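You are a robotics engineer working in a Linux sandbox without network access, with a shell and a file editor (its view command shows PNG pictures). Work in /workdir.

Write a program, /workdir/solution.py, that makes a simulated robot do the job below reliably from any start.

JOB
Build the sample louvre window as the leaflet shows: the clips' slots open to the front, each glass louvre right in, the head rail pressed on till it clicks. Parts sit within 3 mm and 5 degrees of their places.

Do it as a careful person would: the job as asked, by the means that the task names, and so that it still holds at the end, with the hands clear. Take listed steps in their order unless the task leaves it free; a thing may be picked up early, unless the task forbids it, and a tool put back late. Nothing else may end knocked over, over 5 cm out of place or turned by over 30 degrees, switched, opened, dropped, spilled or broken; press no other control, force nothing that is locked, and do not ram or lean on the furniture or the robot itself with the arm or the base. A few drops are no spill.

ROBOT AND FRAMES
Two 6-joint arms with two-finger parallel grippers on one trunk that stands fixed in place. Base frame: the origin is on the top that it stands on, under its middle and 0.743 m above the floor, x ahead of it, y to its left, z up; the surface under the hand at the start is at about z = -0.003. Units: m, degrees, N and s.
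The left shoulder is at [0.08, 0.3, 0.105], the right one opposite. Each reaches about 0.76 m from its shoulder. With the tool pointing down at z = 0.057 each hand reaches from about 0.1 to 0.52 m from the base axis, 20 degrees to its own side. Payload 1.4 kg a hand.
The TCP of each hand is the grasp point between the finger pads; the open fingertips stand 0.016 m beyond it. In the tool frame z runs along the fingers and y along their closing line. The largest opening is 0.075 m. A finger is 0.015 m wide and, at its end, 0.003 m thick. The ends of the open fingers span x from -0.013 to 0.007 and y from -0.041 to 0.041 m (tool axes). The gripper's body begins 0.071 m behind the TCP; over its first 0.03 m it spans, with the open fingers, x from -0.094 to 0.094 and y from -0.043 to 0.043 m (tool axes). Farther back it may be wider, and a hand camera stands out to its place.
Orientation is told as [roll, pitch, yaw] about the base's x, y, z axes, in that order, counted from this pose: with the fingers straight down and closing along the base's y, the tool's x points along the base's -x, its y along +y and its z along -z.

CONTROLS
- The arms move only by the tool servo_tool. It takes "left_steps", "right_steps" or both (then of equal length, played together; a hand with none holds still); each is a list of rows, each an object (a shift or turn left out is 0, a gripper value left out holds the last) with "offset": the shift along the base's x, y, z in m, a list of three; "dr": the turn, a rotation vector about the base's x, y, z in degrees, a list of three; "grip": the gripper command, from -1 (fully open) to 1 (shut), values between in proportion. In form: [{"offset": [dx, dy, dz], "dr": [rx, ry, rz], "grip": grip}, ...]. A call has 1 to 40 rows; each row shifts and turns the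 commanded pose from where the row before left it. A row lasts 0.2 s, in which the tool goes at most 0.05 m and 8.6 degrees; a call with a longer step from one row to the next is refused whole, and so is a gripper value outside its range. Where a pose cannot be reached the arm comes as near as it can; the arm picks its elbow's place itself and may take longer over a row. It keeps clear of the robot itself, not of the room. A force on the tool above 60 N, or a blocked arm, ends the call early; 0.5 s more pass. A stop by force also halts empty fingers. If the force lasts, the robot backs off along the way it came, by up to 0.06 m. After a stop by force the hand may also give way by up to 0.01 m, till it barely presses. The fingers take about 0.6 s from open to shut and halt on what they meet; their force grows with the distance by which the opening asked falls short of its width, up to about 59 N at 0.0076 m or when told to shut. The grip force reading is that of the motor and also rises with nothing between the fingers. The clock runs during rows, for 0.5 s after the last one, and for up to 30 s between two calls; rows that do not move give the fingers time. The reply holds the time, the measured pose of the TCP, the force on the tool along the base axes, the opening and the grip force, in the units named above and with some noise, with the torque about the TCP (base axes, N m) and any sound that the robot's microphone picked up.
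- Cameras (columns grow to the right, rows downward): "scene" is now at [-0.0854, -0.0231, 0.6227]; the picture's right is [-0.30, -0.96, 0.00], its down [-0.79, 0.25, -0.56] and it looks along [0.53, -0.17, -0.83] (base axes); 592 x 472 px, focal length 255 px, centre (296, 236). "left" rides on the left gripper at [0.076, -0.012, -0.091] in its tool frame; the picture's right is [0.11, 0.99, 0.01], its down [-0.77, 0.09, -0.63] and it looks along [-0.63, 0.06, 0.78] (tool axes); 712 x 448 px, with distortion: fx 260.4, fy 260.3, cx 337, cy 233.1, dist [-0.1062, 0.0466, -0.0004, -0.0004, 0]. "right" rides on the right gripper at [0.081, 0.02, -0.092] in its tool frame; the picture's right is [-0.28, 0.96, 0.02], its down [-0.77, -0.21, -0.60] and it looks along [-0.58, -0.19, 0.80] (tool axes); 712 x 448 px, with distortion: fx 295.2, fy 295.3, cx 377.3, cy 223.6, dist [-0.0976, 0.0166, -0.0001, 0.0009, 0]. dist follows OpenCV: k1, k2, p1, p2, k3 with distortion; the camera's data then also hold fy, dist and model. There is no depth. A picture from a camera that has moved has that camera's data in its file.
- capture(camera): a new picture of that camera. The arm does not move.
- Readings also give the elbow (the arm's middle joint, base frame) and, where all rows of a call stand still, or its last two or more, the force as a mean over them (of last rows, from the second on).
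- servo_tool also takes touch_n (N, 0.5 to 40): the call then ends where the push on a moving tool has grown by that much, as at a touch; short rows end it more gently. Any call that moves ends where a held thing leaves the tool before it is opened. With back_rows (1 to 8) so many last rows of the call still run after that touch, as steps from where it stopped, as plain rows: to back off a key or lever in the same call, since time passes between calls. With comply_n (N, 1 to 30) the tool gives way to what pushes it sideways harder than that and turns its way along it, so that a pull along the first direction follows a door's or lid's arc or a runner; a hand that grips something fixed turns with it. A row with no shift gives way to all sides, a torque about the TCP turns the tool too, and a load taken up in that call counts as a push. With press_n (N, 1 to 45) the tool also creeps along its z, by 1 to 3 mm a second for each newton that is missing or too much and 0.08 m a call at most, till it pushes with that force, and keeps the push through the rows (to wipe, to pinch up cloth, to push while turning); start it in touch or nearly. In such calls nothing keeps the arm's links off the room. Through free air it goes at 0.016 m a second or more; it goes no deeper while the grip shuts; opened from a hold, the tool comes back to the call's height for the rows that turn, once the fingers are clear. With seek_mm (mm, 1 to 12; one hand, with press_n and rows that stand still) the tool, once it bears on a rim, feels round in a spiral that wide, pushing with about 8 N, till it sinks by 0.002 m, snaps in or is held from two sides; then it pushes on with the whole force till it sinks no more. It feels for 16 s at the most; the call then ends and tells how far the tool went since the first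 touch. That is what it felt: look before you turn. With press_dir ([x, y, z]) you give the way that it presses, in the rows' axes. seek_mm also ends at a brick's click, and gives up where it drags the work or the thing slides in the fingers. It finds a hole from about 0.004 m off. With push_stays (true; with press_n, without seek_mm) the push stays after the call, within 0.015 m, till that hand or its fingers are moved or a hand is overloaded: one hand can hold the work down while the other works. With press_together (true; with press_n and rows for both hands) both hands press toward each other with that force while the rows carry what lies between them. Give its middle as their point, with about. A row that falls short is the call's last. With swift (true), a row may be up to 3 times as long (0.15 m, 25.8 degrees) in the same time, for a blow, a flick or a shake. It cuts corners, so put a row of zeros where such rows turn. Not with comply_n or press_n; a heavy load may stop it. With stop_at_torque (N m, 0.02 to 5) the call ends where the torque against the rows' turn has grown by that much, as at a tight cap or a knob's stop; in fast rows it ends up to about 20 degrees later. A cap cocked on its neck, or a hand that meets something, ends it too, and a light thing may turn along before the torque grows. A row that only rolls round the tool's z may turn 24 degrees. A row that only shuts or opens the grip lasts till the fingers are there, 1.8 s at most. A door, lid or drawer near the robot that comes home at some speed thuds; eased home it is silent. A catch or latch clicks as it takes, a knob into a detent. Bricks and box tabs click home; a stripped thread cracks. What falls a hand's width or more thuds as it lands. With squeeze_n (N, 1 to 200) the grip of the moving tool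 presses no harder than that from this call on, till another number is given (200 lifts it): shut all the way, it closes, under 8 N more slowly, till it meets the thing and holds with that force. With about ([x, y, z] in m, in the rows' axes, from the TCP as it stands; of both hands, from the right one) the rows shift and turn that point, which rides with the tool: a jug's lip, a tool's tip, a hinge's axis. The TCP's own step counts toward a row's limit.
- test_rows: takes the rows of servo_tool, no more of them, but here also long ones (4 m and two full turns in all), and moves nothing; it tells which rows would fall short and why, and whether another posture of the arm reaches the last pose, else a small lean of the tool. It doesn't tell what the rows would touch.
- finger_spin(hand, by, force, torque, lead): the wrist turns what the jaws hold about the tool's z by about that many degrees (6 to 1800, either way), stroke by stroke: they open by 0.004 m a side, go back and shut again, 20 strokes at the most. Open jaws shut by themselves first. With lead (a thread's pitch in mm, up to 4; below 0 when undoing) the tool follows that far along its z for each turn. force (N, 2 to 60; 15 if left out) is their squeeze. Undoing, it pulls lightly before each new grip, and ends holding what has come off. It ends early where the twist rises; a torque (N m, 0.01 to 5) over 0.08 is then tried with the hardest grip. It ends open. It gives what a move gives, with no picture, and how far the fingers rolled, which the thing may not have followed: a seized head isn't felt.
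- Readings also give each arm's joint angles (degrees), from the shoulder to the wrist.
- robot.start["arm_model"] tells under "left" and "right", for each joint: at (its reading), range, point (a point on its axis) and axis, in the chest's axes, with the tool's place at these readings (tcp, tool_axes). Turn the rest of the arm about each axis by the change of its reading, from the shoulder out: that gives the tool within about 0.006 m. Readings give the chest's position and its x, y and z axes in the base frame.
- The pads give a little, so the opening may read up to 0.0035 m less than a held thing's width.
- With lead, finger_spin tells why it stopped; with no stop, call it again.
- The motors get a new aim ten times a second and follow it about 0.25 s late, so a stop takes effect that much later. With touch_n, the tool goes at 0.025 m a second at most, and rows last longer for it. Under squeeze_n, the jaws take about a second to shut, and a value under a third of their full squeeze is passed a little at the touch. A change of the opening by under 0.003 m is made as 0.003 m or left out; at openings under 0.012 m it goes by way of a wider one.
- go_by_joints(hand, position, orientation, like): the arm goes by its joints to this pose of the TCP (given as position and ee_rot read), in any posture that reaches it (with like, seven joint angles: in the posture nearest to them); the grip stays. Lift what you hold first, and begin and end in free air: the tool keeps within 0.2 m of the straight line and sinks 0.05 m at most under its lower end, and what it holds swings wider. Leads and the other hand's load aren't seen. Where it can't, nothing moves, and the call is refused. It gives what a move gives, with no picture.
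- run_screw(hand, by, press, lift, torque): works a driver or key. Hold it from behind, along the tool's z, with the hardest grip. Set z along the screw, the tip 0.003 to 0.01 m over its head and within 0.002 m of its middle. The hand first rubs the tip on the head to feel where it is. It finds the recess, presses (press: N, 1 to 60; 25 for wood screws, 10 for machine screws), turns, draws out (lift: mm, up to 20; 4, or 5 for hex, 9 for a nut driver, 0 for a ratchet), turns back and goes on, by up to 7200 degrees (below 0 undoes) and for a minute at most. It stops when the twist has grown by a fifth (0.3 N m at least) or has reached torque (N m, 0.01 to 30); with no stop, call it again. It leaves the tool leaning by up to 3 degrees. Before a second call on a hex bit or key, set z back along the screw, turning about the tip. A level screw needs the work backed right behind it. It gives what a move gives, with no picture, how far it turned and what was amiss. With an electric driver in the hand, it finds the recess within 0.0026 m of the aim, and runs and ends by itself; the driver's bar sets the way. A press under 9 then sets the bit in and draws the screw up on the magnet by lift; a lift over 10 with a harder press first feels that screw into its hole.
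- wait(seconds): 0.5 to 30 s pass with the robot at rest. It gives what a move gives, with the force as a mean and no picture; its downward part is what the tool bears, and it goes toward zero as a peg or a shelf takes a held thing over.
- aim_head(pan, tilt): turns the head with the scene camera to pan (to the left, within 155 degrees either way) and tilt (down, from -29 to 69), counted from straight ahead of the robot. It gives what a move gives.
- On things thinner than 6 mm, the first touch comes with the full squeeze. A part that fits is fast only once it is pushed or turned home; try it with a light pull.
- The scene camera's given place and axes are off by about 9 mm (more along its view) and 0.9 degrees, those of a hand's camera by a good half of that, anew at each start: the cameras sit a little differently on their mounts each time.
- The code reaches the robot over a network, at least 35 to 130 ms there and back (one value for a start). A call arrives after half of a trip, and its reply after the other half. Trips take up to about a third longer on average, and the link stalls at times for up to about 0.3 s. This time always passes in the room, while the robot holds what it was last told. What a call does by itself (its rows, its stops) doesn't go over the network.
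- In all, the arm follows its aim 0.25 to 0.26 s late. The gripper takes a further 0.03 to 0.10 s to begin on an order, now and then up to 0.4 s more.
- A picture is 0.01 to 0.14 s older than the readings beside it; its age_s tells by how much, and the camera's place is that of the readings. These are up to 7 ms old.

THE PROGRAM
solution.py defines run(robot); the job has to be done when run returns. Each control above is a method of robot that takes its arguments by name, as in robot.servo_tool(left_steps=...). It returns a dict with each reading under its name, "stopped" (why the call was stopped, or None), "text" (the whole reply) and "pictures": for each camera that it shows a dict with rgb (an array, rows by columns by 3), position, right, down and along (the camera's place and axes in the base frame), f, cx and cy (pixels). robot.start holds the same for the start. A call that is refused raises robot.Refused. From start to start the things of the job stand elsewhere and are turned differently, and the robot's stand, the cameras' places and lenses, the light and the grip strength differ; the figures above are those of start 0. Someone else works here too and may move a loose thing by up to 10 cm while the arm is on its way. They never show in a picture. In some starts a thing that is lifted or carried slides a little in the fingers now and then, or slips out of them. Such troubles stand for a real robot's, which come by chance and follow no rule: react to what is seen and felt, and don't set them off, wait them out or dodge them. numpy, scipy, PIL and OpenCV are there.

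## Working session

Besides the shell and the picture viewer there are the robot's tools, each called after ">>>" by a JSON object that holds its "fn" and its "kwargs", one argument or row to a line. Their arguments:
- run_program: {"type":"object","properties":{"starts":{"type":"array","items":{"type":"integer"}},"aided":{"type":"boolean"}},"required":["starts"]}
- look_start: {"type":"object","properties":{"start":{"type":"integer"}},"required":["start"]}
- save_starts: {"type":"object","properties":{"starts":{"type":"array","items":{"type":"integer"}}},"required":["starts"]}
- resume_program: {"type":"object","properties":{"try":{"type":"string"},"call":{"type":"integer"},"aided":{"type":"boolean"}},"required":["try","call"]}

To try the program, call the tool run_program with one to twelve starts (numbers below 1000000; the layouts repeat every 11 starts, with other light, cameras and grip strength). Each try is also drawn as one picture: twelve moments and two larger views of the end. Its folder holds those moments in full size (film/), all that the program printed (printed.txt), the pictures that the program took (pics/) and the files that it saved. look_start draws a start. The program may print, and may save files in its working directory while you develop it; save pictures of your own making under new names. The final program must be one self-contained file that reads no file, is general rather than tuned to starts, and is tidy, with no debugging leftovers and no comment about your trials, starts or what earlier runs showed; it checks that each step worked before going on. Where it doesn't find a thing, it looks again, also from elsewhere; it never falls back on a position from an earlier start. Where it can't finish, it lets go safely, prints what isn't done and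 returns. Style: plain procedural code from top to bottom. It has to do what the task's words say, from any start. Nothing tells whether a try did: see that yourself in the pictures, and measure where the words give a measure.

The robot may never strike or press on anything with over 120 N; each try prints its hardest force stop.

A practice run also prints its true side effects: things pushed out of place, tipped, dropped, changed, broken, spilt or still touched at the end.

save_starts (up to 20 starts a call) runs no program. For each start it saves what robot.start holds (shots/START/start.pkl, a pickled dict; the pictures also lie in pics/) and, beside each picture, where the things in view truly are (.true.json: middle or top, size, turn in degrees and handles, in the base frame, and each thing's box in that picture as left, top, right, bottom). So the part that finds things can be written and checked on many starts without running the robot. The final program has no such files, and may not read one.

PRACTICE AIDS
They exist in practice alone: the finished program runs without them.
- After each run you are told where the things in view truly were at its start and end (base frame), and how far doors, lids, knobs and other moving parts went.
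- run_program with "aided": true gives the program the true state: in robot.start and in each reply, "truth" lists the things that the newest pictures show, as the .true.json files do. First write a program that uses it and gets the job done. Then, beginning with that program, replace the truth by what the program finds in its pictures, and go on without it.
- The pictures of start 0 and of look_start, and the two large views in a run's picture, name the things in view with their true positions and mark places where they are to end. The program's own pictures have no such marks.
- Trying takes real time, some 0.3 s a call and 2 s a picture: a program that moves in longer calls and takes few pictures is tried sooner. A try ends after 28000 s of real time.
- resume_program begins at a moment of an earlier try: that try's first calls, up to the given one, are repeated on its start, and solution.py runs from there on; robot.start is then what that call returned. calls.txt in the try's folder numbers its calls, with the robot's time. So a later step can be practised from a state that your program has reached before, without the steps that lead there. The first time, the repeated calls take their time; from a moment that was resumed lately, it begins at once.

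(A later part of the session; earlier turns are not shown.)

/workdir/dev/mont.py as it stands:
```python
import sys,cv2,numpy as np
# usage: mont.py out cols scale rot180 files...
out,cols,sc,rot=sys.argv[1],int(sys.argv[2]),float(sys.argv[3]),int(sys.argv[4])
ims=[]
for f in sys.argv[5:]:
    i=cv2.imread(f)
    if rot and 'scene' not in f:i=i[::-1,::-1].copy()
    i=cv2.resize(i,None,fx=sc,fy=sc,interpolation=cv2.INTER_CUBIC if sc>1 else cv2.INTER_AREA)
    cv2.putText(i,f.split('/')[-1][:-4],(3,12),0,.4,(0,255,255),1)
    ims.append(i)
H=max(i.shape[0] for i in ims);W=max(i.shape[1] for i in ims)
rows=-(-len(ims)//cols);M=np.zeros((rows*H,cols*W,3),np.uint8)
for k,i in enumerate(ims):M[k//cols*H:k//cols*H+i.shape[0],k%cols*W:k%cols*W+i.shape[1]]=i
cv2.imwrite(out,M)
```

>>> {"fn": "run_program", "kwargs": {
  "starts": [0,3,9],
  "aided": true
}}

```text
start 0: the program ran to its end; ended at 84 s after 40 calls; force stops 0; side effects: none; picture: runs/004_start0/film.png
truly, at the start (base frame, m): louvre frame middle [0.327, -0.169, 0.094], turned -153.0 degrees; left blade clip middle [0.518, -0.406, 0.016], turned -76.0 degrees; right blade clip middle [0.069, -0.081, 0.016], turned 124.0 degrees; glass louvre middle [0.33, 0.125, 0.038], turned 129.0 degrees; left blade clip middle [0.12, -0.133, 0.016], turned 130.0 degrees; right blade clip middle [0.395, -0.431, 0.016], turned -87.0 degrees; glass louvre middle [0.301, 0.102, 0.038], turned 129.0 degrees; left blade clip middle [0.107, 0.095, 0.016], turned -42.0 degrees; right blade clip middle [0.165, -0.047, 0.016], turned -6.0 degrees; glass louvre middle [0.273, 0.079, 0.038], turned 129.0 degrees; left blade clip middle [0.415, -0.51, 0.016], turned 135.0 degrees; right blade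 clip middle [0.367, -0.327, 0.016], turned 93.0 degrees; glass louvre middle [0.245, 0.056, 0.038], turned 129.0 degrees; head rail middle [0.605, -0.337, 0.009], turned 111.0 degrees; blade stand middle [0.287, 0.09, 0.009], turned 129.0 degrees; leaflet middle [0.264, -0.601, 0.129], turned 128.0 degrees
truly, at the end (base frame, m): louvre frame middle [0.327, -0.169, 0.094], turned -153.0 degrees; left blade clip middle [0.512, -0.404, 0.016], turned -71.0 degrees; right blade clip middle [0.069, -0.081, 0.016], turned 124.0 degrees; glass louvre middle [0.33, 0.125, 0.038], turned 129.0 degrees; left blade clip middle [0.12, -0.133, 0.016], turned 130.0 degrees; right blade clip middle [0.395, -0.431, 0.016], turned -87.0 degrees; glass louvre middle [0.301, 0.102, 0.038], turned 129.0 degrees; left blade clip middle [0.107, 0.095, 0.016], turned -42.0 degrees; right blade clip middle [0.165, -0.047, 0.016], turned -6.0 degrees; glass louvre middle [0.273, 0.079, 0.038], turned 129.0 degrees; left blade clip middle [0.415, -0.51, 0.016], turned 135.0 degrees; right blade clip middle [0.367, -0.327, 0.016], turned 93.0 degrees; glass louvre middle [0.245, 0.056, 0.038], turned 129.0 degrees; head rail middle [0.605, -0.337, 0.009], turned 111.0 degrees; leaflet middle [0.264, -0.601, 0.129], turned 128.0 degrees; blade stand middle [0.287, 0.09, 0.009], turned 129.0 degrees
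.2 0.3 0.1] F [-2.0, 1.8, -5.8]  
r [ 0.274 -0.498  0.334] err [2.3 1.7 1. ] [0.4 0.  0.7] dq [ 0.3  0.6 -0.9  0.5 -0.4 -0.1] F [-0.6, 2.7, -6.0]  
r [ 0.42 -0.34  0.32] err [-0.  -2.1  0.1] [ 0.   0.1 -0.9] dq [-0.1  0.1 -0.2  0.1  0.7  0.5] F [-0.5, 1.5, 3.2]  
r [ 0.317 -0.201  0.269] err [ 2.8 -2.   1. ] [-0.5 -0.5 -0.2] dq [-0.1  0.3 -0.6 -0.2  0.5 -0. ] F [1.0, -0.9, 1.7]  
r [ 0.438 -0.15   0.214] err [-1.6 -1.4  0.4] [-0.1  0.3 -0.4] dq [-0.1 -0.5  0.5  0.1  0.1  0.3] F [-2.6, -0.3, -1.9]  
r [ 0.484 -0.111  0.195] err [-2.3 -0.6  1.8] [ 0.2  0.3 -0.5] dq [-0.1 -0.4  0.2  0.3 -0.1  0.4] F [-2.9, -1.6, -2.3]  
r [ 0.42  -0.187  0.183] err [ 1.1  1.4 -1. ] [0.  0.3 0.6] dq [ 0.1  0.7 -0.8  0.4 -0.1 -0.4] F [1.1, -0.9, -0.3]  
r [ 0.41  -0.069  0.209] err [ 0.4 -1.5  0.9] [-0.2  0.1 -0.7] dq [-0.1  0.1 -0.4  0.4  0.4  0.5] F [-2.2, -1.2, -1.0]  
r [ 0.472 -0.098  0.224] err [ 0.3  1.9 -1.1] [-0.3  0.4  0.7] dq [ 0.1  0.6 -0.8  0.6 -0.3 -0.4] F [2.5, 1.3, 2.2]  
r [ 0.42 -0.34  0.34] err [ 0.6  0.8 -3.4] [-0.1  0.4  0.3] dq [ 0.1  0.1  0.5 -0.2 -0.1 -0.2] F [0.9, 0.7, -1.7]  
r [ 0.516 -0.382  0.081] err [-0.8 -0.9  0. ] [ 0.2 -0.3 -0.2] dq [-0.2 -0.5  0.9 -0.6 -0.2  0. ] F [0.3, -0.8, 0.3]  
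r [ 0.563 -0.424  0.045] err [ 0.   0.8 -1.3] [-0.1  0.1  0.2] dq [ 0.2  0.   0.3 -0.3  0.1 -0. ] F [2.4, 0.3, 1.0]  
r [ 0.53  -0.453  0.045] err [-0.1  0.4 -3.8] [0.4 0.2 0.5] dq [-0.1  0.2  0.4 -0.4 -0.4 -0.4] F [-5.2, 1.5, -1.2]  
r [ 0.532 -0.34   0.033] err [ 0.4 -1.4  2. ] [-0.1 -0.5 -0.4] dq [-0.1 -0.4  0.3 -0.4  0.1  0.2] F [-1.8, -0.5, 0.0]  
r [ 0.48 -0.36  0.2 ] err [-0.3 -0.1 -0.7] [-0.6  0.2  0.1] dq [ 0.2  0.  -0.1  0.2  0.4 -0.4] F [5.5, -2.0, 3.8]  
l [0.4 0.3 0.3] err [ 0.2 -0.9 -0.2] [ 0.   0.3 -0.1] dq [-0.2  0.3 -0.4  0.5 -0.2 -0.1] F [1.1, -0.6, 2.2]  
l [0.251 0.143 0.174] err [ 0.7 -1.7  1. ] [-0.6 -0.5  0.4] dq [-0.1 -0.2 -0.  -0.5  0.1 -0.5] F [0.0, 0.6, 0.9]  
l [0.265 0.118 0.112] err [-0.6 -1.  -0.1] [ 0.3  0.1 -0.2] dq [-0.3  0.4 -0.3  0.3 -0.1 -0.1] F [1.7, 0.1, 1.0]  
l [0.312 0.088 0.29 ] err [ 0.4 -0.5 -0.8] [ 0.2 -0.1  0.3] dq [-0.3 -0.1  0.3 -0.3 -0.5 -0.5] F [-0.9, -0.2, -1.5]  
l [ 0.294 -0.066  0.206] err [-0.3  2.9  0.1] [ 0.3  0.2 -0.1] dq [ 0.2 -0.3  0.3  0.4  0.1  0.3] F [-1.3, 3.2, -2.0]  
l [ 0.4   -0.097  0.251] err [-2.6 -1.   0.6] [ 0.4  0.2 -0.5] dq [-0.3  0.2 -0.6  0.8  0.1  0.2] F [-2.4, 1.8, -0.9]  
l [ 0.237 -0.191  0.249] err [3.1 1.2 1.5] [-0.4 -0.3  0.6] dq [ 0.3 -0.8  1.1 -0.9 -0.3 -0.1] F [0.6, 0.3, 1.0]

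start 3: the program ran to its end; ended at 10 s after 6 calls; force stops 0; side effects: none; picture: runs/004_start3/film.png
truly, at the start (base frame, m): louvre frame middle [0.484, -0.154, 0.101], turned 48.0 degrees; left blade clip middle [0.679, -0.245, 0.013], turned 29.0 degrees; right blade clip middle [0.696, -0.39, 0.013], turned 84.0 degrees; glass louvre middle [0.367, 0.176, 0.038], turned 149.0 degrees; left blade clip middle [0.363, -0.044, 0.013], turned -173.0 degrees; right blade clip middle [0.603, -0.192, 0.013], turned -36.0 degrees; glass louvre middle [0.346, 0.141, 0.038], turned 149.0 degrees; left blade clip middle [0.115, -0.09, 0.013], turned 148.0 degrees; right blade clip middle [0.225, -0.051, 0.013], turned 123.0 degrees; glass louvre middle [0.324, 0.106, 0.038], turned 149.0 degrees; left blade clip middle [0.166, 0.038, 0.013], turned 21.0 degrees; right blade clip middle [0.567, -0.297, 0.013], turned 10.0 degrees; glass louvre middle [0.303, 0.071, 0.038], turned 149.0 degrees; head rail middle [0.743, -0.197, 0.006], turned 145.0 degrees; blade stand middle [0.335, 0.123, 0.006], turned 149.0 degrees; leaflet middle [0.531, -0.508, 0.116], turned 156.0 degrees
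truly, at the end (base frame, m): louvre frame middle [0.484, -0.154, 0.101], turned 48.0 degrees; left blade clip middle [0.679, -0.245, 0.013], turned 29.0 degrees; right blade clip middle [0.696, -0.39, 0.013], turned 84.0 degrees; glass louvre middle [0.367, 0.176, 0.038], turned 149.0 degrees; left blade clip middle [0.363, -0.044, 0.013], turned -173.0 degrees; right blade clip middle [0.603, -0.192, 0.013], turned -36.0 degrees; glass louvre middle [0.346, 0.141, 0.038], turned 149.0 degrees; left blade clip middle [0.115, -0.09, 0.013], turned 148.0 degrees; right blade clip middle [0.225, -0.051, 0.013], turned 123.0 degrees; glass louvre middle [0.324, 0.106, 0.038], turned 149.0 degrees; left blade clip middle [0.166, 0.038, 0.013], turned 21.0 degrees; right blade clip middle [0.567, -0.297, 0.013], turned 10.0 degrees; glass louvre middle [0.303, 0.071, 0.038], turned 149.0 degrees; head rail middle [0.743, -0.197, 0.006], turned 145.0 degrees; blade stand middle [0.335, 0.123, 0.006], turned 149.0 degrees; leaflet middle [0.531, -0.508, 0.116], turned 156.0 degrees
r [ 0.36 -0.34  0.3 ] err [-1.8 -2.3 -3.3] [-0.2  0.7 -0.2] dq [-0.4 -0.   0.5  0.2  0.2 -0.4] F [1.3, -0.3, 1.7]  
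r [ 0.46  -0.372  0.335] err [-0.8 -0.6  0.9] [ 0.5 -0.4 -0.3] dq [-0.1  0.1 -0.6  0.5 -0.3  0.5] F [4.8, 3.3, 3.9]  
r [ 0.469 -0.37   0.275] err [-0.7  0.8  2.3] [ 0.3 -0.9 -0.1] dq [ 0.1 -0.3 -0.2  0.   0.   0.5] F [1.1, 1.3, 2.1]

start 9: the program crashed; ended at 35 s after 22 calls; force stops 0; side effects: none; picture: runs/004_start9/film.png
truly, at the start (base frame, m): louvre frame middle [0.399, -0.141, 0.087], turned 71.0 degrees; left blade clip middle [0.586, -0.157, 0.012], turned 168.0 degrees; right blade clip middle [0.209, -0.006, 0.012], turned 146.0 degrees; glass louvre middle [0.274, 0.23, 0.034], turned 144.0 degrees; left blade clip middle [0.149, 0.048, 0.012], turned 148.0 degrees; right blade clip middle [0.772, -0.285, 0.012], turned 159.0 degrees; glass louvre middle [0.253, 0.201, 0.034], turned 144.0 degrees; left blade clip middle [0.224, -0.122, 0.012], turned 132.0 degrees; right blade clip middle [0.672, -0.31, 0.012], turned 130.0 degrees; glass louvre middle [0.232, 0.173, 0.034], turned 144.0 degrees; left blade clip middle [0.325, -0.032, 0.012], turned 135.0 degrees; right blade clip middle [0.556, -0.361, 0.012], turned 145.0 degrees; glass louvre middle [0.212, 0.144, 0.034], turned 144.0 degrees; head rail middle [0.711, -0.089, 0.006], turned 158.0 degrees; leaflet middle [0.453, -0.487, 0.123], turned 143.0 degrees; blade stand middle [0.243, 0.187, 0.006], turned 144.0 degrees
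truly, at the end (base frame, m): louvre frame middle [0.399, -0.141, 0.087], turned 71.0 degrees; left blade clip middle [0.586, -0.157, 0.012], turned 168.0 degrees; right blade clip middle [0.209, -0.006, 0.012], turned 146.0 degrees; glass louvre middle [0.274, 0.23, 0.034], turned 144.0 degrees; left blade clip middle [0.149, 0.048, 0.012], turned 148.0 degrees; right blade clip middle [0.772, -0.285, 0.012], turned 159.0 degrees; glass louvre middle [0.253, 0.201, 0.034], turned 144.0 degrees; left blade clip middle [0.224, -0.122, 0.012], turned 132.0 degrees; right blade clip middle [0.672, -0.31, 0.012], turned 130.0 degrees; glass louvre middle [0.232, 0.173, 0.034], turned 144.0 degrees; left blade clip middle [0.325, -0.032, 0.012], turned 135.0 degrees; right blade clip middle [0.556, -0.361, 0.012], turned 145.0 degrees; glass louvre middle [0.212, 0.144, 0.034], turned 144.0 degrees; head rail middle [0.711, -0.089, 0.006], turned 158.0 degrees
r [ 0.36 -0.34  0.3 ] err [ 0.   0.4 -1.7] [ 0.2  0.3 -0.3] dq [0.2 0.1 0.2 0.  0.3 0.4] F [2.2, -0.6, 5.8]  
l [0.55 0.15 0.15] err [ 0.2  2.6 -2.3] [0.1 0.7 0.6] dq [ 0.3  0.3 -0.4  0.8 -0.2 -0.3] F [3.0, -0.8, 1.9]  
l [ 0.615 -0.05   0.068] err [1.6 2.5 3. ] [-0.3 -0.2  0.1] dq [ 0.3 -0.4  0.2 -0.2  0.4  0.1] F [-9.6, 6.7, -1.3]  
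l [ 0.665 -0.07   0.028] err [-1.  -3.9 11.1] [-0.9 -0.9 -0.2] dq [-0.3 -1.7  1.6 -1.2 -0.  -0.3] F [-11.9, 7.6, -0.3]  
l [ 0.665 -0.07   0.018] err [ 0.6 -3.8 16.1] [-1.  -0.9 -0.1] dq [-0.2 -0.6 -1.5  0.9  0.1 -0.3] F [3.2, -2.4, 4.2]  
l [ 0.665 -0.07   0.018] err [  0.9 -10.8  19.3] [-1.9 -1.9 -1.1] dq [-0.5 -0.8 -0.8 -1.   0.8 -0.1] F [3.3, -3.1, 2.5]  
0.0
l [ 0.655 -0.07   0.068] err [ -1.2  -0.5 -14.7] [ 0.5  1.  -0.3] dq [-0.   0.9  0.8 -0.7  0.3  0.1] F [-8.6, 5.3, -1.4]  
l [0.6  0.1  0.35] err [ 1.4 -2.2 -2. ] [-0.2  0.5 -0.2] dq [-0.2  0.5 -0.6  0.5  0.  -0.3] F [2.1, -2.6, 2.0]  
l [ 0.57 -0.07  0.38] err [0.7 2.  2.4] [ 0.1 -0.5  0.4] dq [ 0.1 -0.2 -0.2  0.2 -0.2  0.3] F [-10.1, 3.7, -4.7]  
[ 0.7649 -0.6397  0.0755] [-0.6434 -0.7642  0.0436]
r [ 0.504 -0.186  0.4  ] err [-0.3 -1.7  0.3] [ 0.1  0.1 -0.5] dq [-0.1 -0.1 -0.   0.   0.2  0.4] F [-2.2, 0.0, -2.8]  
r [ 0.544 -0.14   0.406] err [-0.8 -0.9 -0.7] [ 0.3  0.2 -0.3] dq [-0.  -0.1  0.1  0.1  0.   0.5] F [-3.3, -2.8, -3.1]  
r [ 0.638 -0.138  0.383] err [-2.6 -0.6 -0.5] [-0.6  0.2  0.2] dq [ 0.1 -0.5  0.6  0.4  0.1 -0.5] F [-3.0, -1.2, -3.0]  
Traceback (most recent call last):
  File "solution.py", line 111, in run
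    v(p+.12*ax+.08*dn+[0,0,.08],p+.15*ax,25)
    ~^^^^^^^^^^^^^^^^^^^^^^^^^^^^^^^^^^^^^^^
  File "solution.py", line 95, in v
    def v(c,t,up=12,h=h): jmove(h,*view(h,np.array(c),t,up),hold=1);snap(h)
                          ~~~~~^^^^^^^^^^^^^^^^^^^^^^^^^^^^^^^^^^^^
  File "solution.py", line 64, in jmove
    assert margin(q)>.5,(p,q)
           ^^^^^^^^^^^^
AssertionError: (array([ 0.6683, -0.2095,  0.3662]), array([ -1.3899,  42.9968,  27.0903,  48.8054,  61.8385, 136.3624]))
```

```bash
cd /workdir; ls runs/004_start3/pics runs/004_start0/pics | grep png | tr '\n' ' '; cd runs/004_start3/pics; python3 ../../../dev/mont.py /workdir/dev/a.png 1 2.2 1 $(ls *right.png | tail -1); cd ../../004_start0/pics;  python3 ../../../dev/mont.py /workdir/dev/b.png 2 1 1 $(ls *right.png | tail -n +3 | head -6)
```

```text
000_left.png 000_right.png 000_scene.png 002_scene.png 004_right.png 009_right.png 011_right.png 014_right.png 016_right.png 019_right.png 021_right.png 026_right.png 028_right.png 031_right.png 034_right.png 039_left.png 042_left.png 044_left.png 047_left.png 049_left.png 052_left.png 000_left.png 000_right.png 000_scene.png 002_scene.png 005_right.png 007_right.png 
```

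View /workdir/dev/a.png

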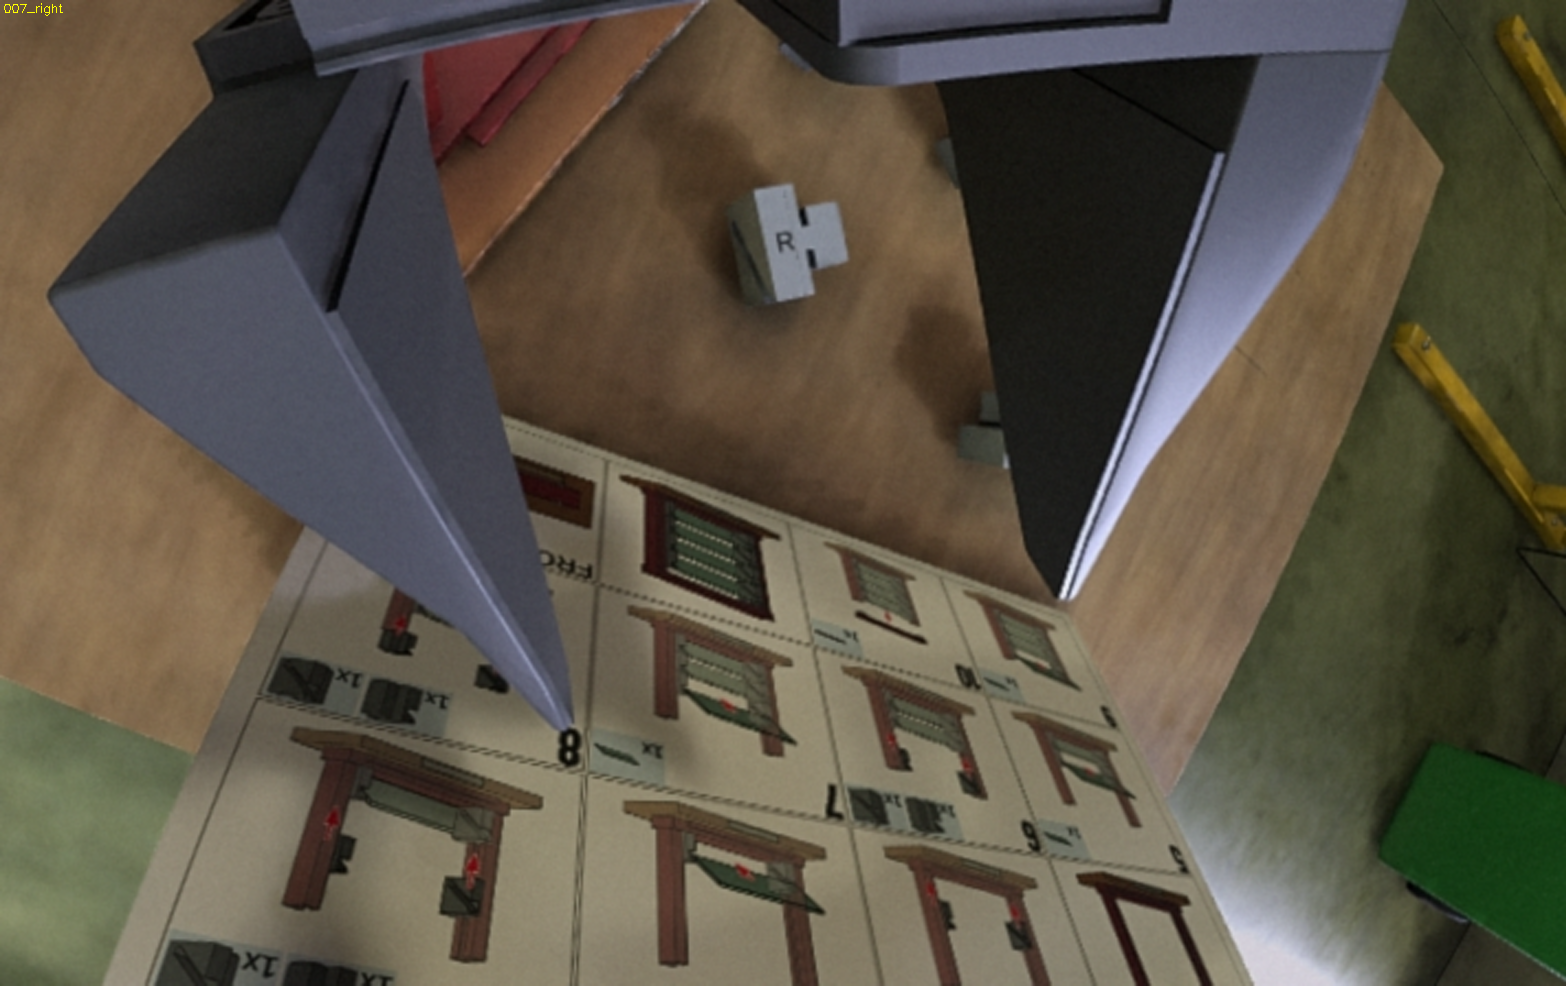

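View /workdir/dev/b.png

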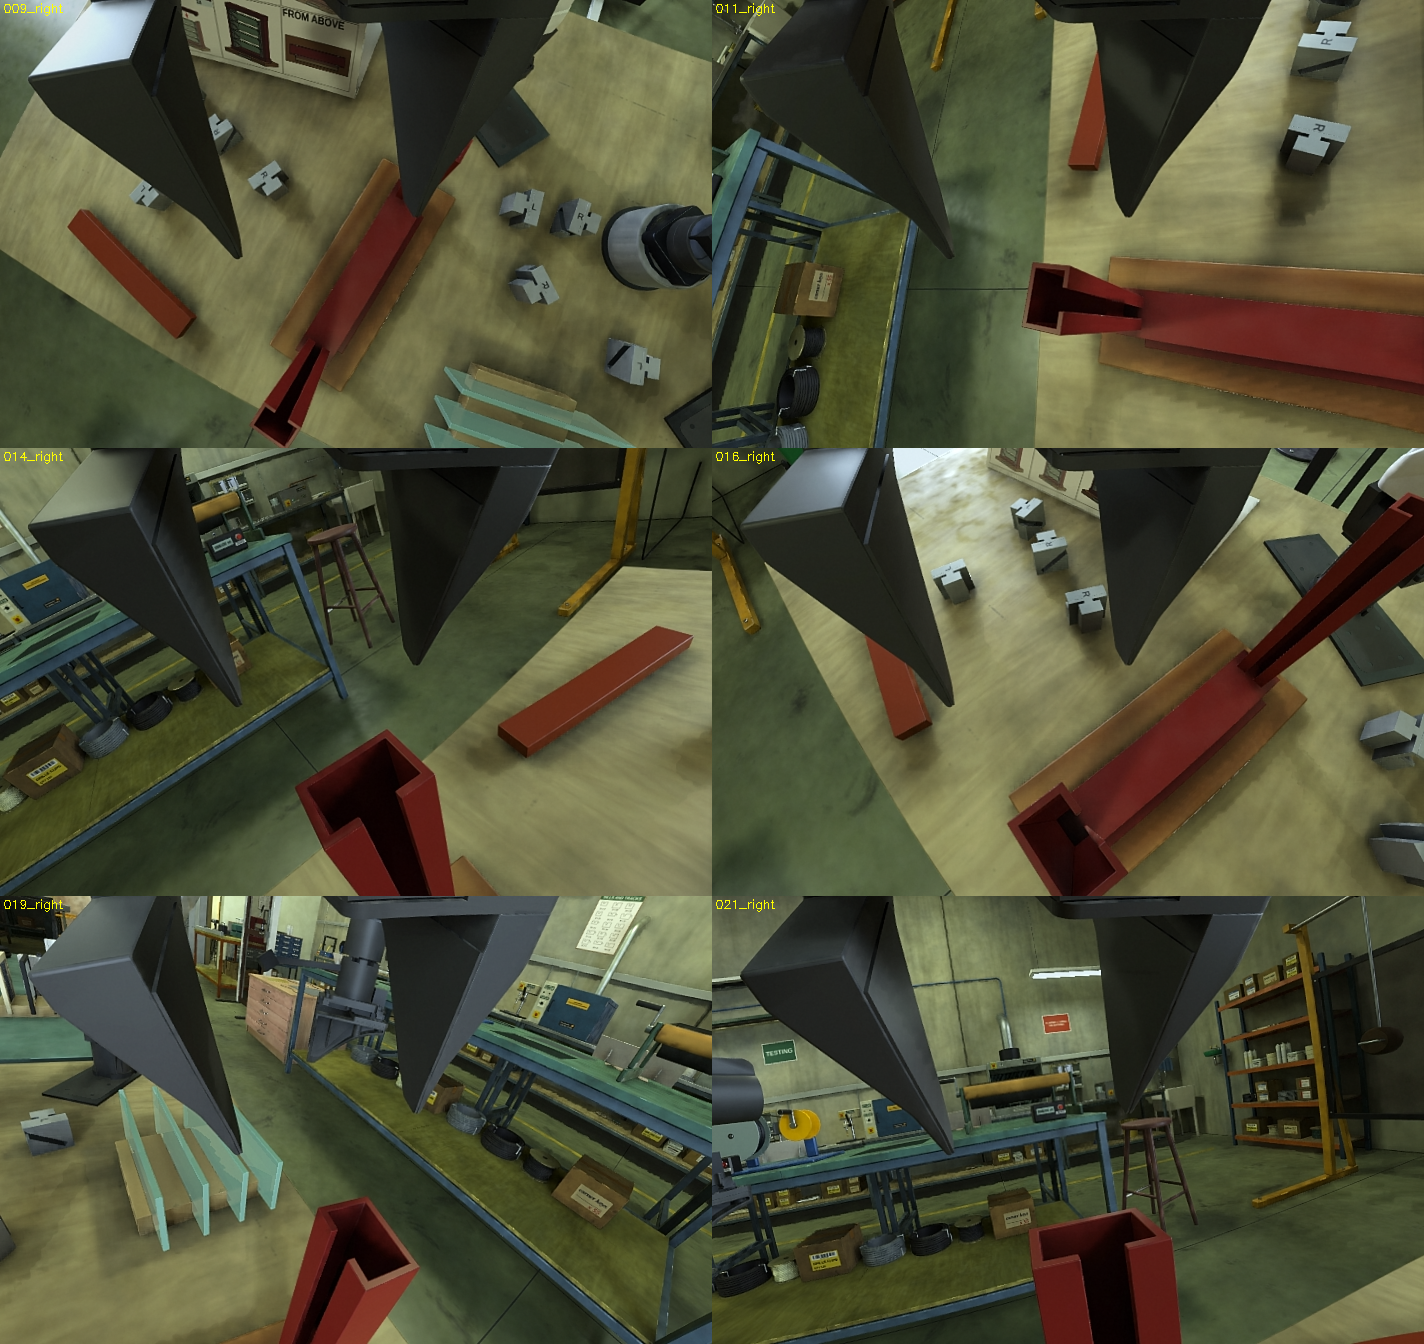

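```bash
cd /workdir; python3 - <<'E'
import cv2,numpy as np
P='runs/004_start0/pics/'
i=cv2.imread('runs/004_start3/pics/007_right.png')
a=cv2.resize(i[0:260,120:680],None,fx=2.5,fy=2.5,interpolation=cv2.INTER_CUBIC)
a=np.clip(a*1.6,0,255).astype('u1')
cv2.imwrite('dev/c.png',a)
E
cd runs/004_start0/pics;  python3 ../../../dev/mont.py /workdir/dev/b.png 2 1 1 028_right.png 031_right.png 034_right.png 042_left.png 044_left.png 047_left.png; cd ../../004_start9/pics; ls *.png | tr '\n' ' '; python3 ../../../dev/mont.py /workdir/dev/a.png 2 1 1 $(ls *left.png | tail -n +2 | head -4)
```

```text
000_left.png 000_right.png 000_scene.png 002_scene.png 006_left.png 008_left.png 010_left.png 012_left.png 018_left.png 019_scene.png 021_right.png 024_right.png 026_right.png 
```

View /workdir/dev/b.png

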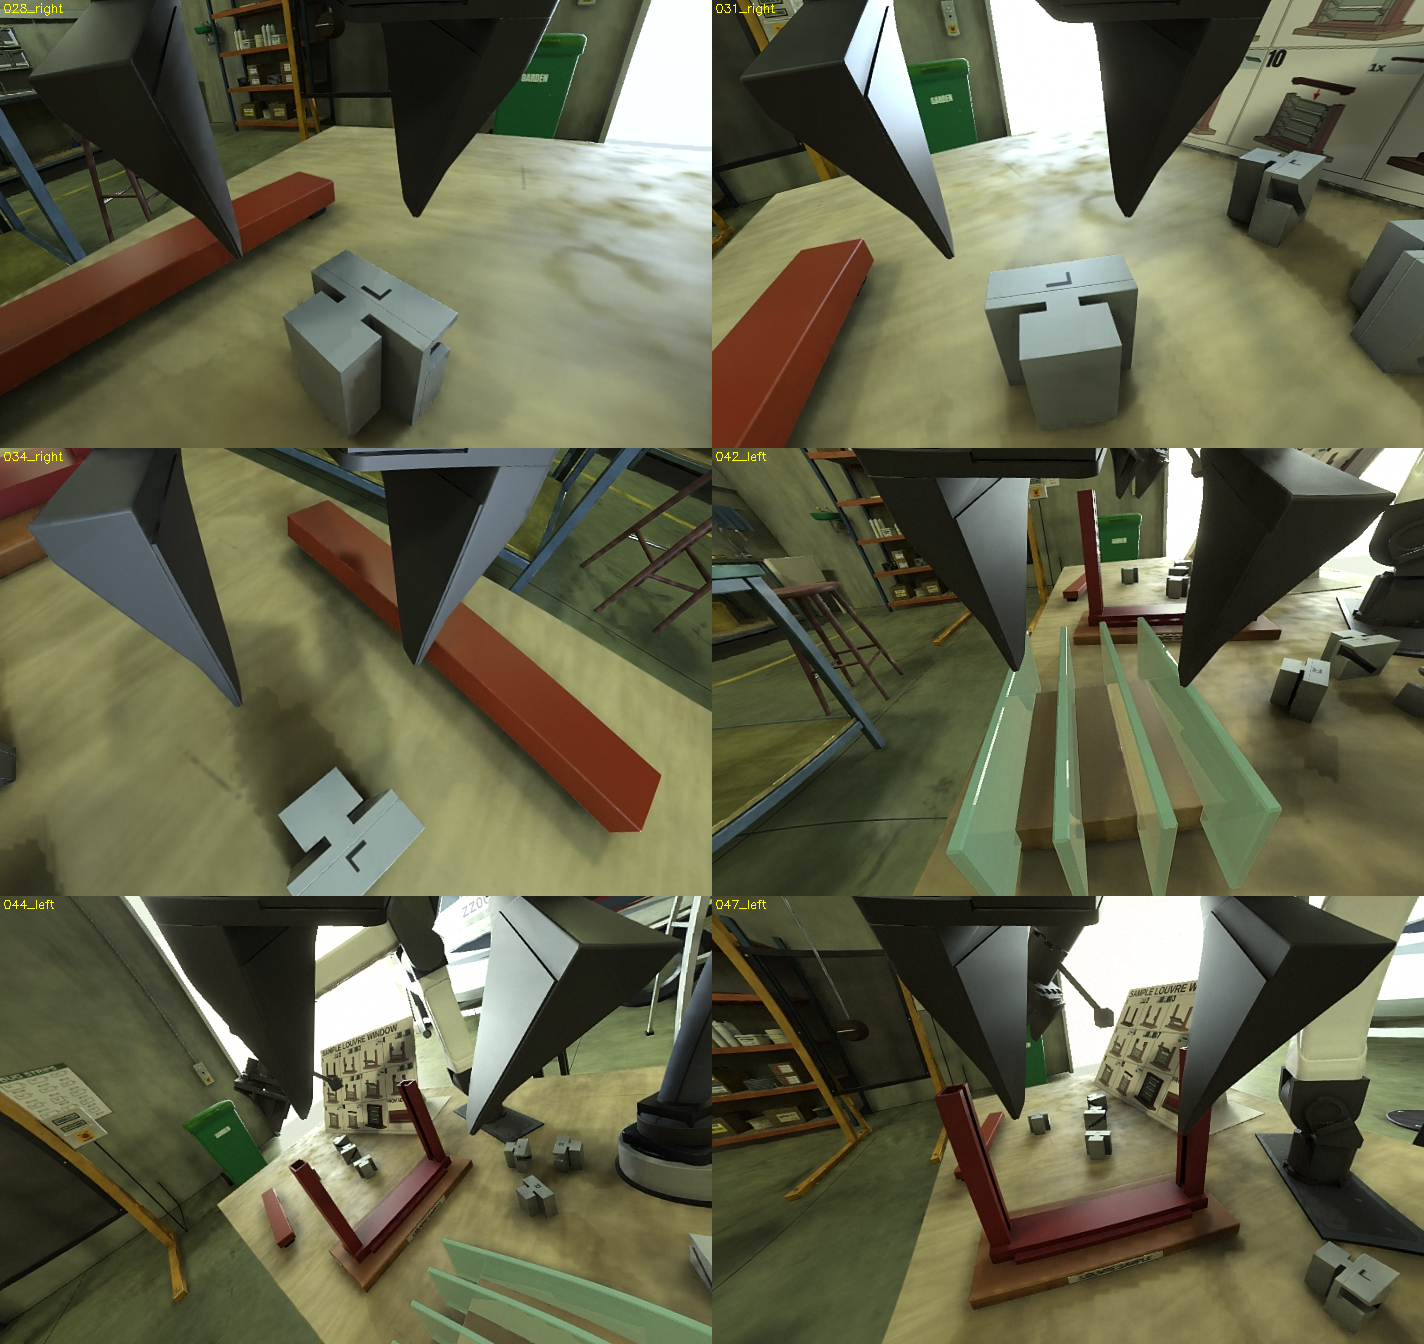

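View /workdir/dev/a.png

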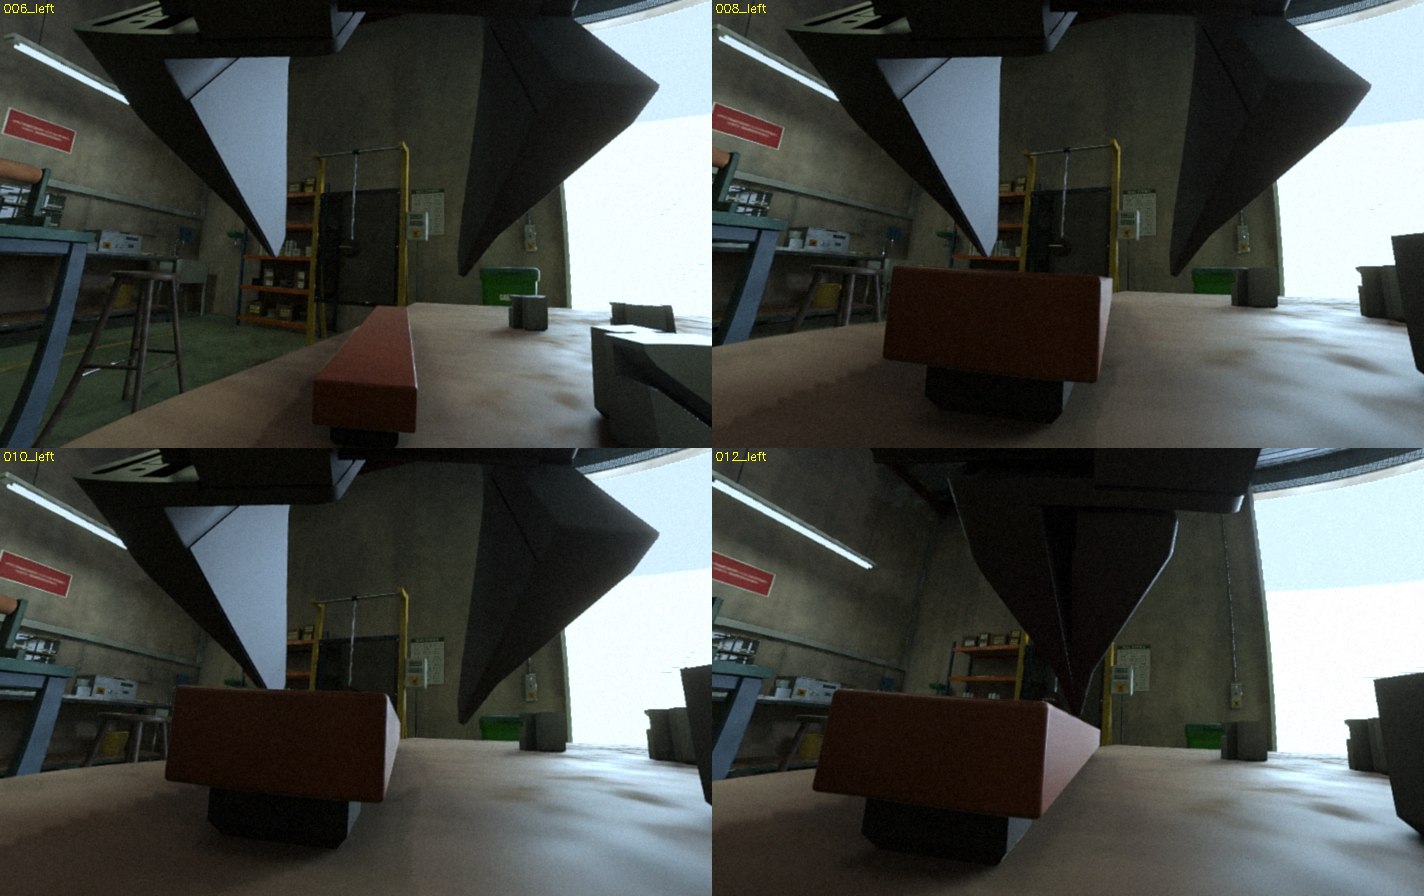

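View /workdir/dev/c.png

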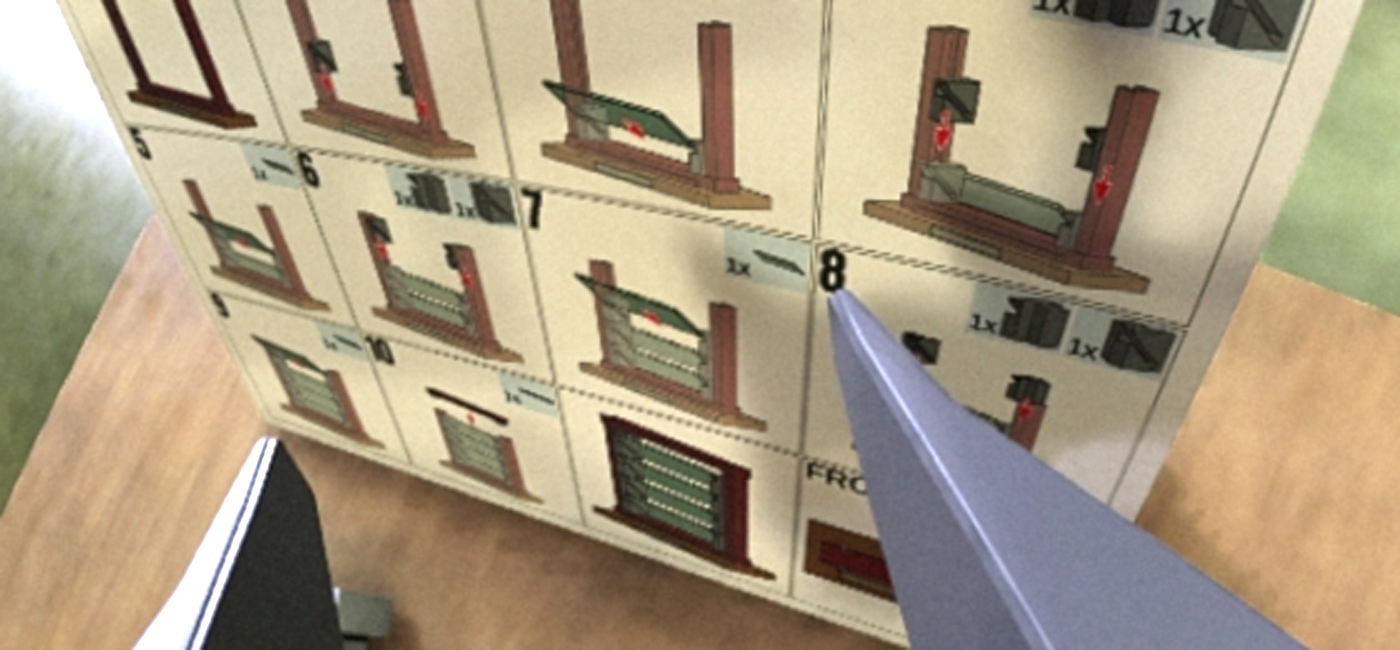

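```bash
cd /workdir
cat > dev/vis0.py <<'E'
import numpy as np, cv2, json, pickle, glob, itertools
from scipy.optimize import least_squares
np.set_printoptions(precision=3,suppress=True,linewidth=170)
def rv(v): return cv2.Rodrigues(np.radians(np.array(v,float)))[0]
def logR(R): return np.degrees(cv2.Rodrigues(np.ascontiguousarray(R[:3,:3]))[0].ravel())
def T(p=(0,0,0),r=(0,0,0)):
    M=np.eye(4);M[:3,3]=p;M[:3,:3]=r if np.ndim(r)==2 else rv(r);return M
inv=np.linalg.inv
def app(M,P): return np.asarray(P)@M[:3,:3].T+M[:3,3]
def campose(c):
    R=np.array([c['right'],c['down'],c['along']]).T;u,_,v=np.linalg.svd(R);return T(c['position'],u@v)
def proj(c,X):
    z=np.maximum(X[:,2:],1e-3);u=X[:,:2]/z;r=(u*u).sum(1,keepdims=True);k=c.get('dist',np.zeros(5));r=np.minimum(r,4)
    x,y=u[:,:1],u[:,1:]
    u=u*(1+k[0]*r+k[1]*r*r)+np.c_[2*k[2]*x*y+k[3]*(r+2*x*x),k[2]*(r+2*y*y)+2*k[3]*x*y]
    return u*[c['f'],c.get('fy',c['f'])]+[c['cx'],c['cy']]
def load(f):
    c=json.load(open(f[:-4]+'.json'));c['rgb']=cv2.imread(f)[:,:,::-1].copy();c['T']=campose(c);c['name']=f;return c
def truth(s):
    D={}
    for f in glob.glob(f'shots/{s}/pics/*.true.json'):
        for t in json.load(open(f))['things']: D[(t['name'],tuple(t['centre']))]=t
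    return list(D.values())
def box_edges(b):
    b=np.reshape(b,(3,2));E=[]
    for a in range(3):
        for i,j in itertools.product((0,1),(0,1)):
            p=np.zeros((2,3));p[:,a]=b[a];p[:,(a+1)%3]=b[(a+1)%3,i];p[:,(a+2)%3]=b[(a+2)%3,j];E.append(p)
    return E
def inside(B,P):
    B=np.reshape(B,(-1,3,2));return ((P[:,None]>B[:,:,0])&(P[:,None]<B[:,:,1])).all(2).any(1)
def hidden(B,P,eye,eps=.15):
    B=np.reshape(B,(-1,3,2));d=eye-P;d=np.where(abs(d)<1e-9,1e-9,d)
    a=(B[:,:,0]+eps-P[:,None])/d[:,None];b=(B[:,:,1]-eps-P[:,None])/d[:,None]
    return (np.maximum(np.minimum(a,b).max(2),0)<np.minimum(np.maximum(a,b).min(2),1)).any(1)
def segs(B,X): return np.array([e for b in B for e in box_edges(b)]+list(X),float)
def samples(B,X,step=2.):
    E=segs(B,X);I=[];U=[]
    for k,e in enumerate(E):
        n=max(1,int(np.linalg.norm(e[1]-e[0])/step));u=(np.arange(n)+.5)/n;P=e[0]+u[:,None]*(e[1]-e[0])
        if k<12*len(B):
            a=k%12//4;cnt=sum(inside(B,P+.2*(i*np.eye(3)[(a+1)%3]+j*np.eye(3)[(a+2)%3])).astype(int) for i in(-1,1) for j in(-1,1))
            u=u[cnt%2==1]
        I+=[k]*len(u);U+=list(u)
    return np.array(I),np.array(U)
def pts(E,I,U): return E[I,0]+U[:,None]*(E[I,1]-E[I,0])
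def search(c,uv,n,L):
    if 'g' not in c: c['g']=cv2.GaussianBlur(np.sqrt(c['rgb'].astype('f4')+8),(0,0),.6)
    s=np.arange(-L-1,L+1.01,.5);t=n[:,::-1]*[1,-1];pr=0
    for o in(-1.2,0,1.2):
        m=(uv[:,None]+s[:,None]*n[:,None]+o*t[:,None]).astype('f4');pr=pr+cv2.remap(c['g'],m,None,cv2.INTER_CUBIC,borderMode=cv2.BORDER_REPLICATE)/3
    g=np.linalg.norm(pr[:,2:]-pr[:,:-2],axis=2);s=s[2:-2];a,b,d=g[:,:-2],g[:,1:-1],g[:,2:]
    sc=np.where((b>=a)&(b>d),np.minimum(b,.8)*np.exp(-.5*(s/L*1.3)**2),0);k=sc.argmax(1);i=np.arange(len(k))
    a,b,d=a[i,k],b[i,k],d[i,k]
    return s[k]+.25*(a-d)/np.minimum(a-2*b+d,-1e-6),np.where(sc[i,k]>0,b,0)
D=dict(bh=14,sl=125,sw=22,st=30,nl=100,nw=30,nt=22,nb=14,ji=100,jo=123,jw=15,wall=3,lip=3,gap=6,H=202,bl=145,bw=55,
       cx0=-17,cx1=-3,cx2=2,cx3=17,fw=10.5,nk=5,cw=22,ch=40,rl=125,rw=18,rb=10.5,rt=25.5,p0=104,p1=119,pw=10.5,ll=97.75,lh=35,lt=3)
def frame(d):
    g=type('o',(),d)
    B=[[-g.bl,g.bl,-g.bw,g.bw,0,g.bh],[-g.sl,g.sl,-g.sw,g.sw,g.bh,g.st],[-g.nl,g.nl,-g.nw,-g.sw,g.nb,g.nt]]
    for s in(1,-1):
        x=lambda a,b:sorted([s*a,s*b])
        B+=[x(g.jo-g.wall,g.jo)+[-g.jw+g.wall,g.jw-g.wall,g.st,g.H],x(g.ji,g.jo)+[-g.jw,g.wall-g.jw,g.st,g.H],x(g.ji,g.jo)+[g.jw-g.wall,g.jw,g.st,g.H],x(g.ji,g.ji+g.lip)+[g.gap,g.jw-g.wall,g.st,g.H],x(g.ji,g.ji+g.lip)+[g.wall-g.jw,-g.gap,g.st,g.H]]
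    return B,[]
def clip(d,hand=1):
    g=type('o',(),d)
    return [[g.cx0,g.cx1,-g.fw,g.fw,0,g.ch],[g.cx1,g.cx2,-g.nk,g.nk,0,g.ch],[g.cx2,g.cx3,-g.cw,g.cw,0,g.ch]],[]
def rclip(d): return clip(d,-1)
def rail(d):
    g=type('o',(),d)
    return [[-g.rl,g.rl,-g.rw,g.rw,g.rb,g.rt],[g.p0,g.p1,-g.pw,g.pw,0,g.rb],[-g.p1,-g.p0,-g.pw,g.pw,0,g.rb]],[]
def louvre(d):
    g=type('o',(),d)
    return [[-g.ll,g.ll,-g.lt,g.lt,8,8+2*g.lh]],[]
def things(tr):
    f=[t for t in tr if t['name']=='louvre frame'][0];s=f['size'][0]/.29;z=np.mean([f['centre'][2]-.101*s,f['foot_top_z'][0],f['foot_top_z'][1]-.202*s]);O=[]
    for t in tr:
        m={'louvre frame':frame,'left blade clip':clip,'right blade clip':rclip,'head rail':rail,'glass louvre':louvre}.get(t['name'])
        if m: O.append([m,T(t['centre'][:2]+[z],[0,0,t['yaw']+(180 if m is rclip else 0)])])
    O.sort(key=lambda o:o[0] is not frame)
    return O,s/1000
_sc={}
def visible(c,Tc,O,s,d,k):
    m,To=O[k];B,X=m(d);key=(m,tuple(np.round(list(d.values()),1)))
    if key not in _sc:_sc[key]=samples(B,X,2 if m in(frame,rail,louvre) else 1)
    I,U=_sc[key];E=segs(B,X);P=pts(E,I,U);W=app(To,P*s);Xc=app(inv(Tc),W);uv=proj(c,Xc);h,w=c['rgb'].shape[:2]
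    ok=(Xc[:,2]>.015)&(uv>4).all(1)&(uv<[w-5,h-5]).all(1)&(np.hypot(Xc[:,0],Xc[:,1])<1.9*Xc[:,2])
    for m2,T2 in O:
        if ok.any(): ok[ok]=~hidden(m2(d)[0],app(inv(T2),W[ok])/s,app(inv(T2),Tc[:3,3])/s)
    if 'mask' in c: ok[ok]=c['mask'][uv[ok,1].astype(int),uv[ok,0].astype(int)]==0
    I,U,uv=I[ok],U[ok],uv[ok]
    if len(I):
        _,j=np.unique(np.c_[I,(uv/3).astype(int)],axis=0,return_index=True);I,U,uv=I[j],U[j],uv[j]
    t=proj(c,app(inv(Tc)@To,pts(E,I,U+1e-3)*s))-uv;t/=np.linalg.norm(t,axis=1,keepdims=True)+1e-12
    return I,U,uv,t[:,::-1]*[1,-1]
def draw(c,Tc,O,s,d,z=1,crop=None,gain=1):
    im=cv2.resize(np.clip(c['rgb'][:,:,::-1]*float(gain),0,255).astype('u1'),None,fx=z,fy=z,interpolation=cv2.INTER_CUBIC)
    for k in range(len(O)):
        for u in visible(c,Tc,O,s,d,k)[2]: cv2.circle(im,tuple(np.round((u+.5)*z-.5).astype(int).tolist()),0 if z<3 else 1,(0,255,255),-1)
    if crop: im=im[crop[1]*z:crop[3]*z,crop[0]*z:crop[2]*z]
    return im
E
cat > dev/m1.py <<'E'
exec(open('dev/vis0.py').read())
O,s=things(truth(0))
P='runs/004_start0/pics/'
ims=[draw(c,c['T'],O,s,D)[::-1,::-1] for c in [load(P+n+'.png') for n in('009_right','016_right','047_left','028_right')]]
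cv2.imwrite('dev/a.png',np.vstack([np.hstack(ims[:2]),np.hstack(ims[2:])]))
E
python3 dev/m1.py
```

```text
(no output)
```

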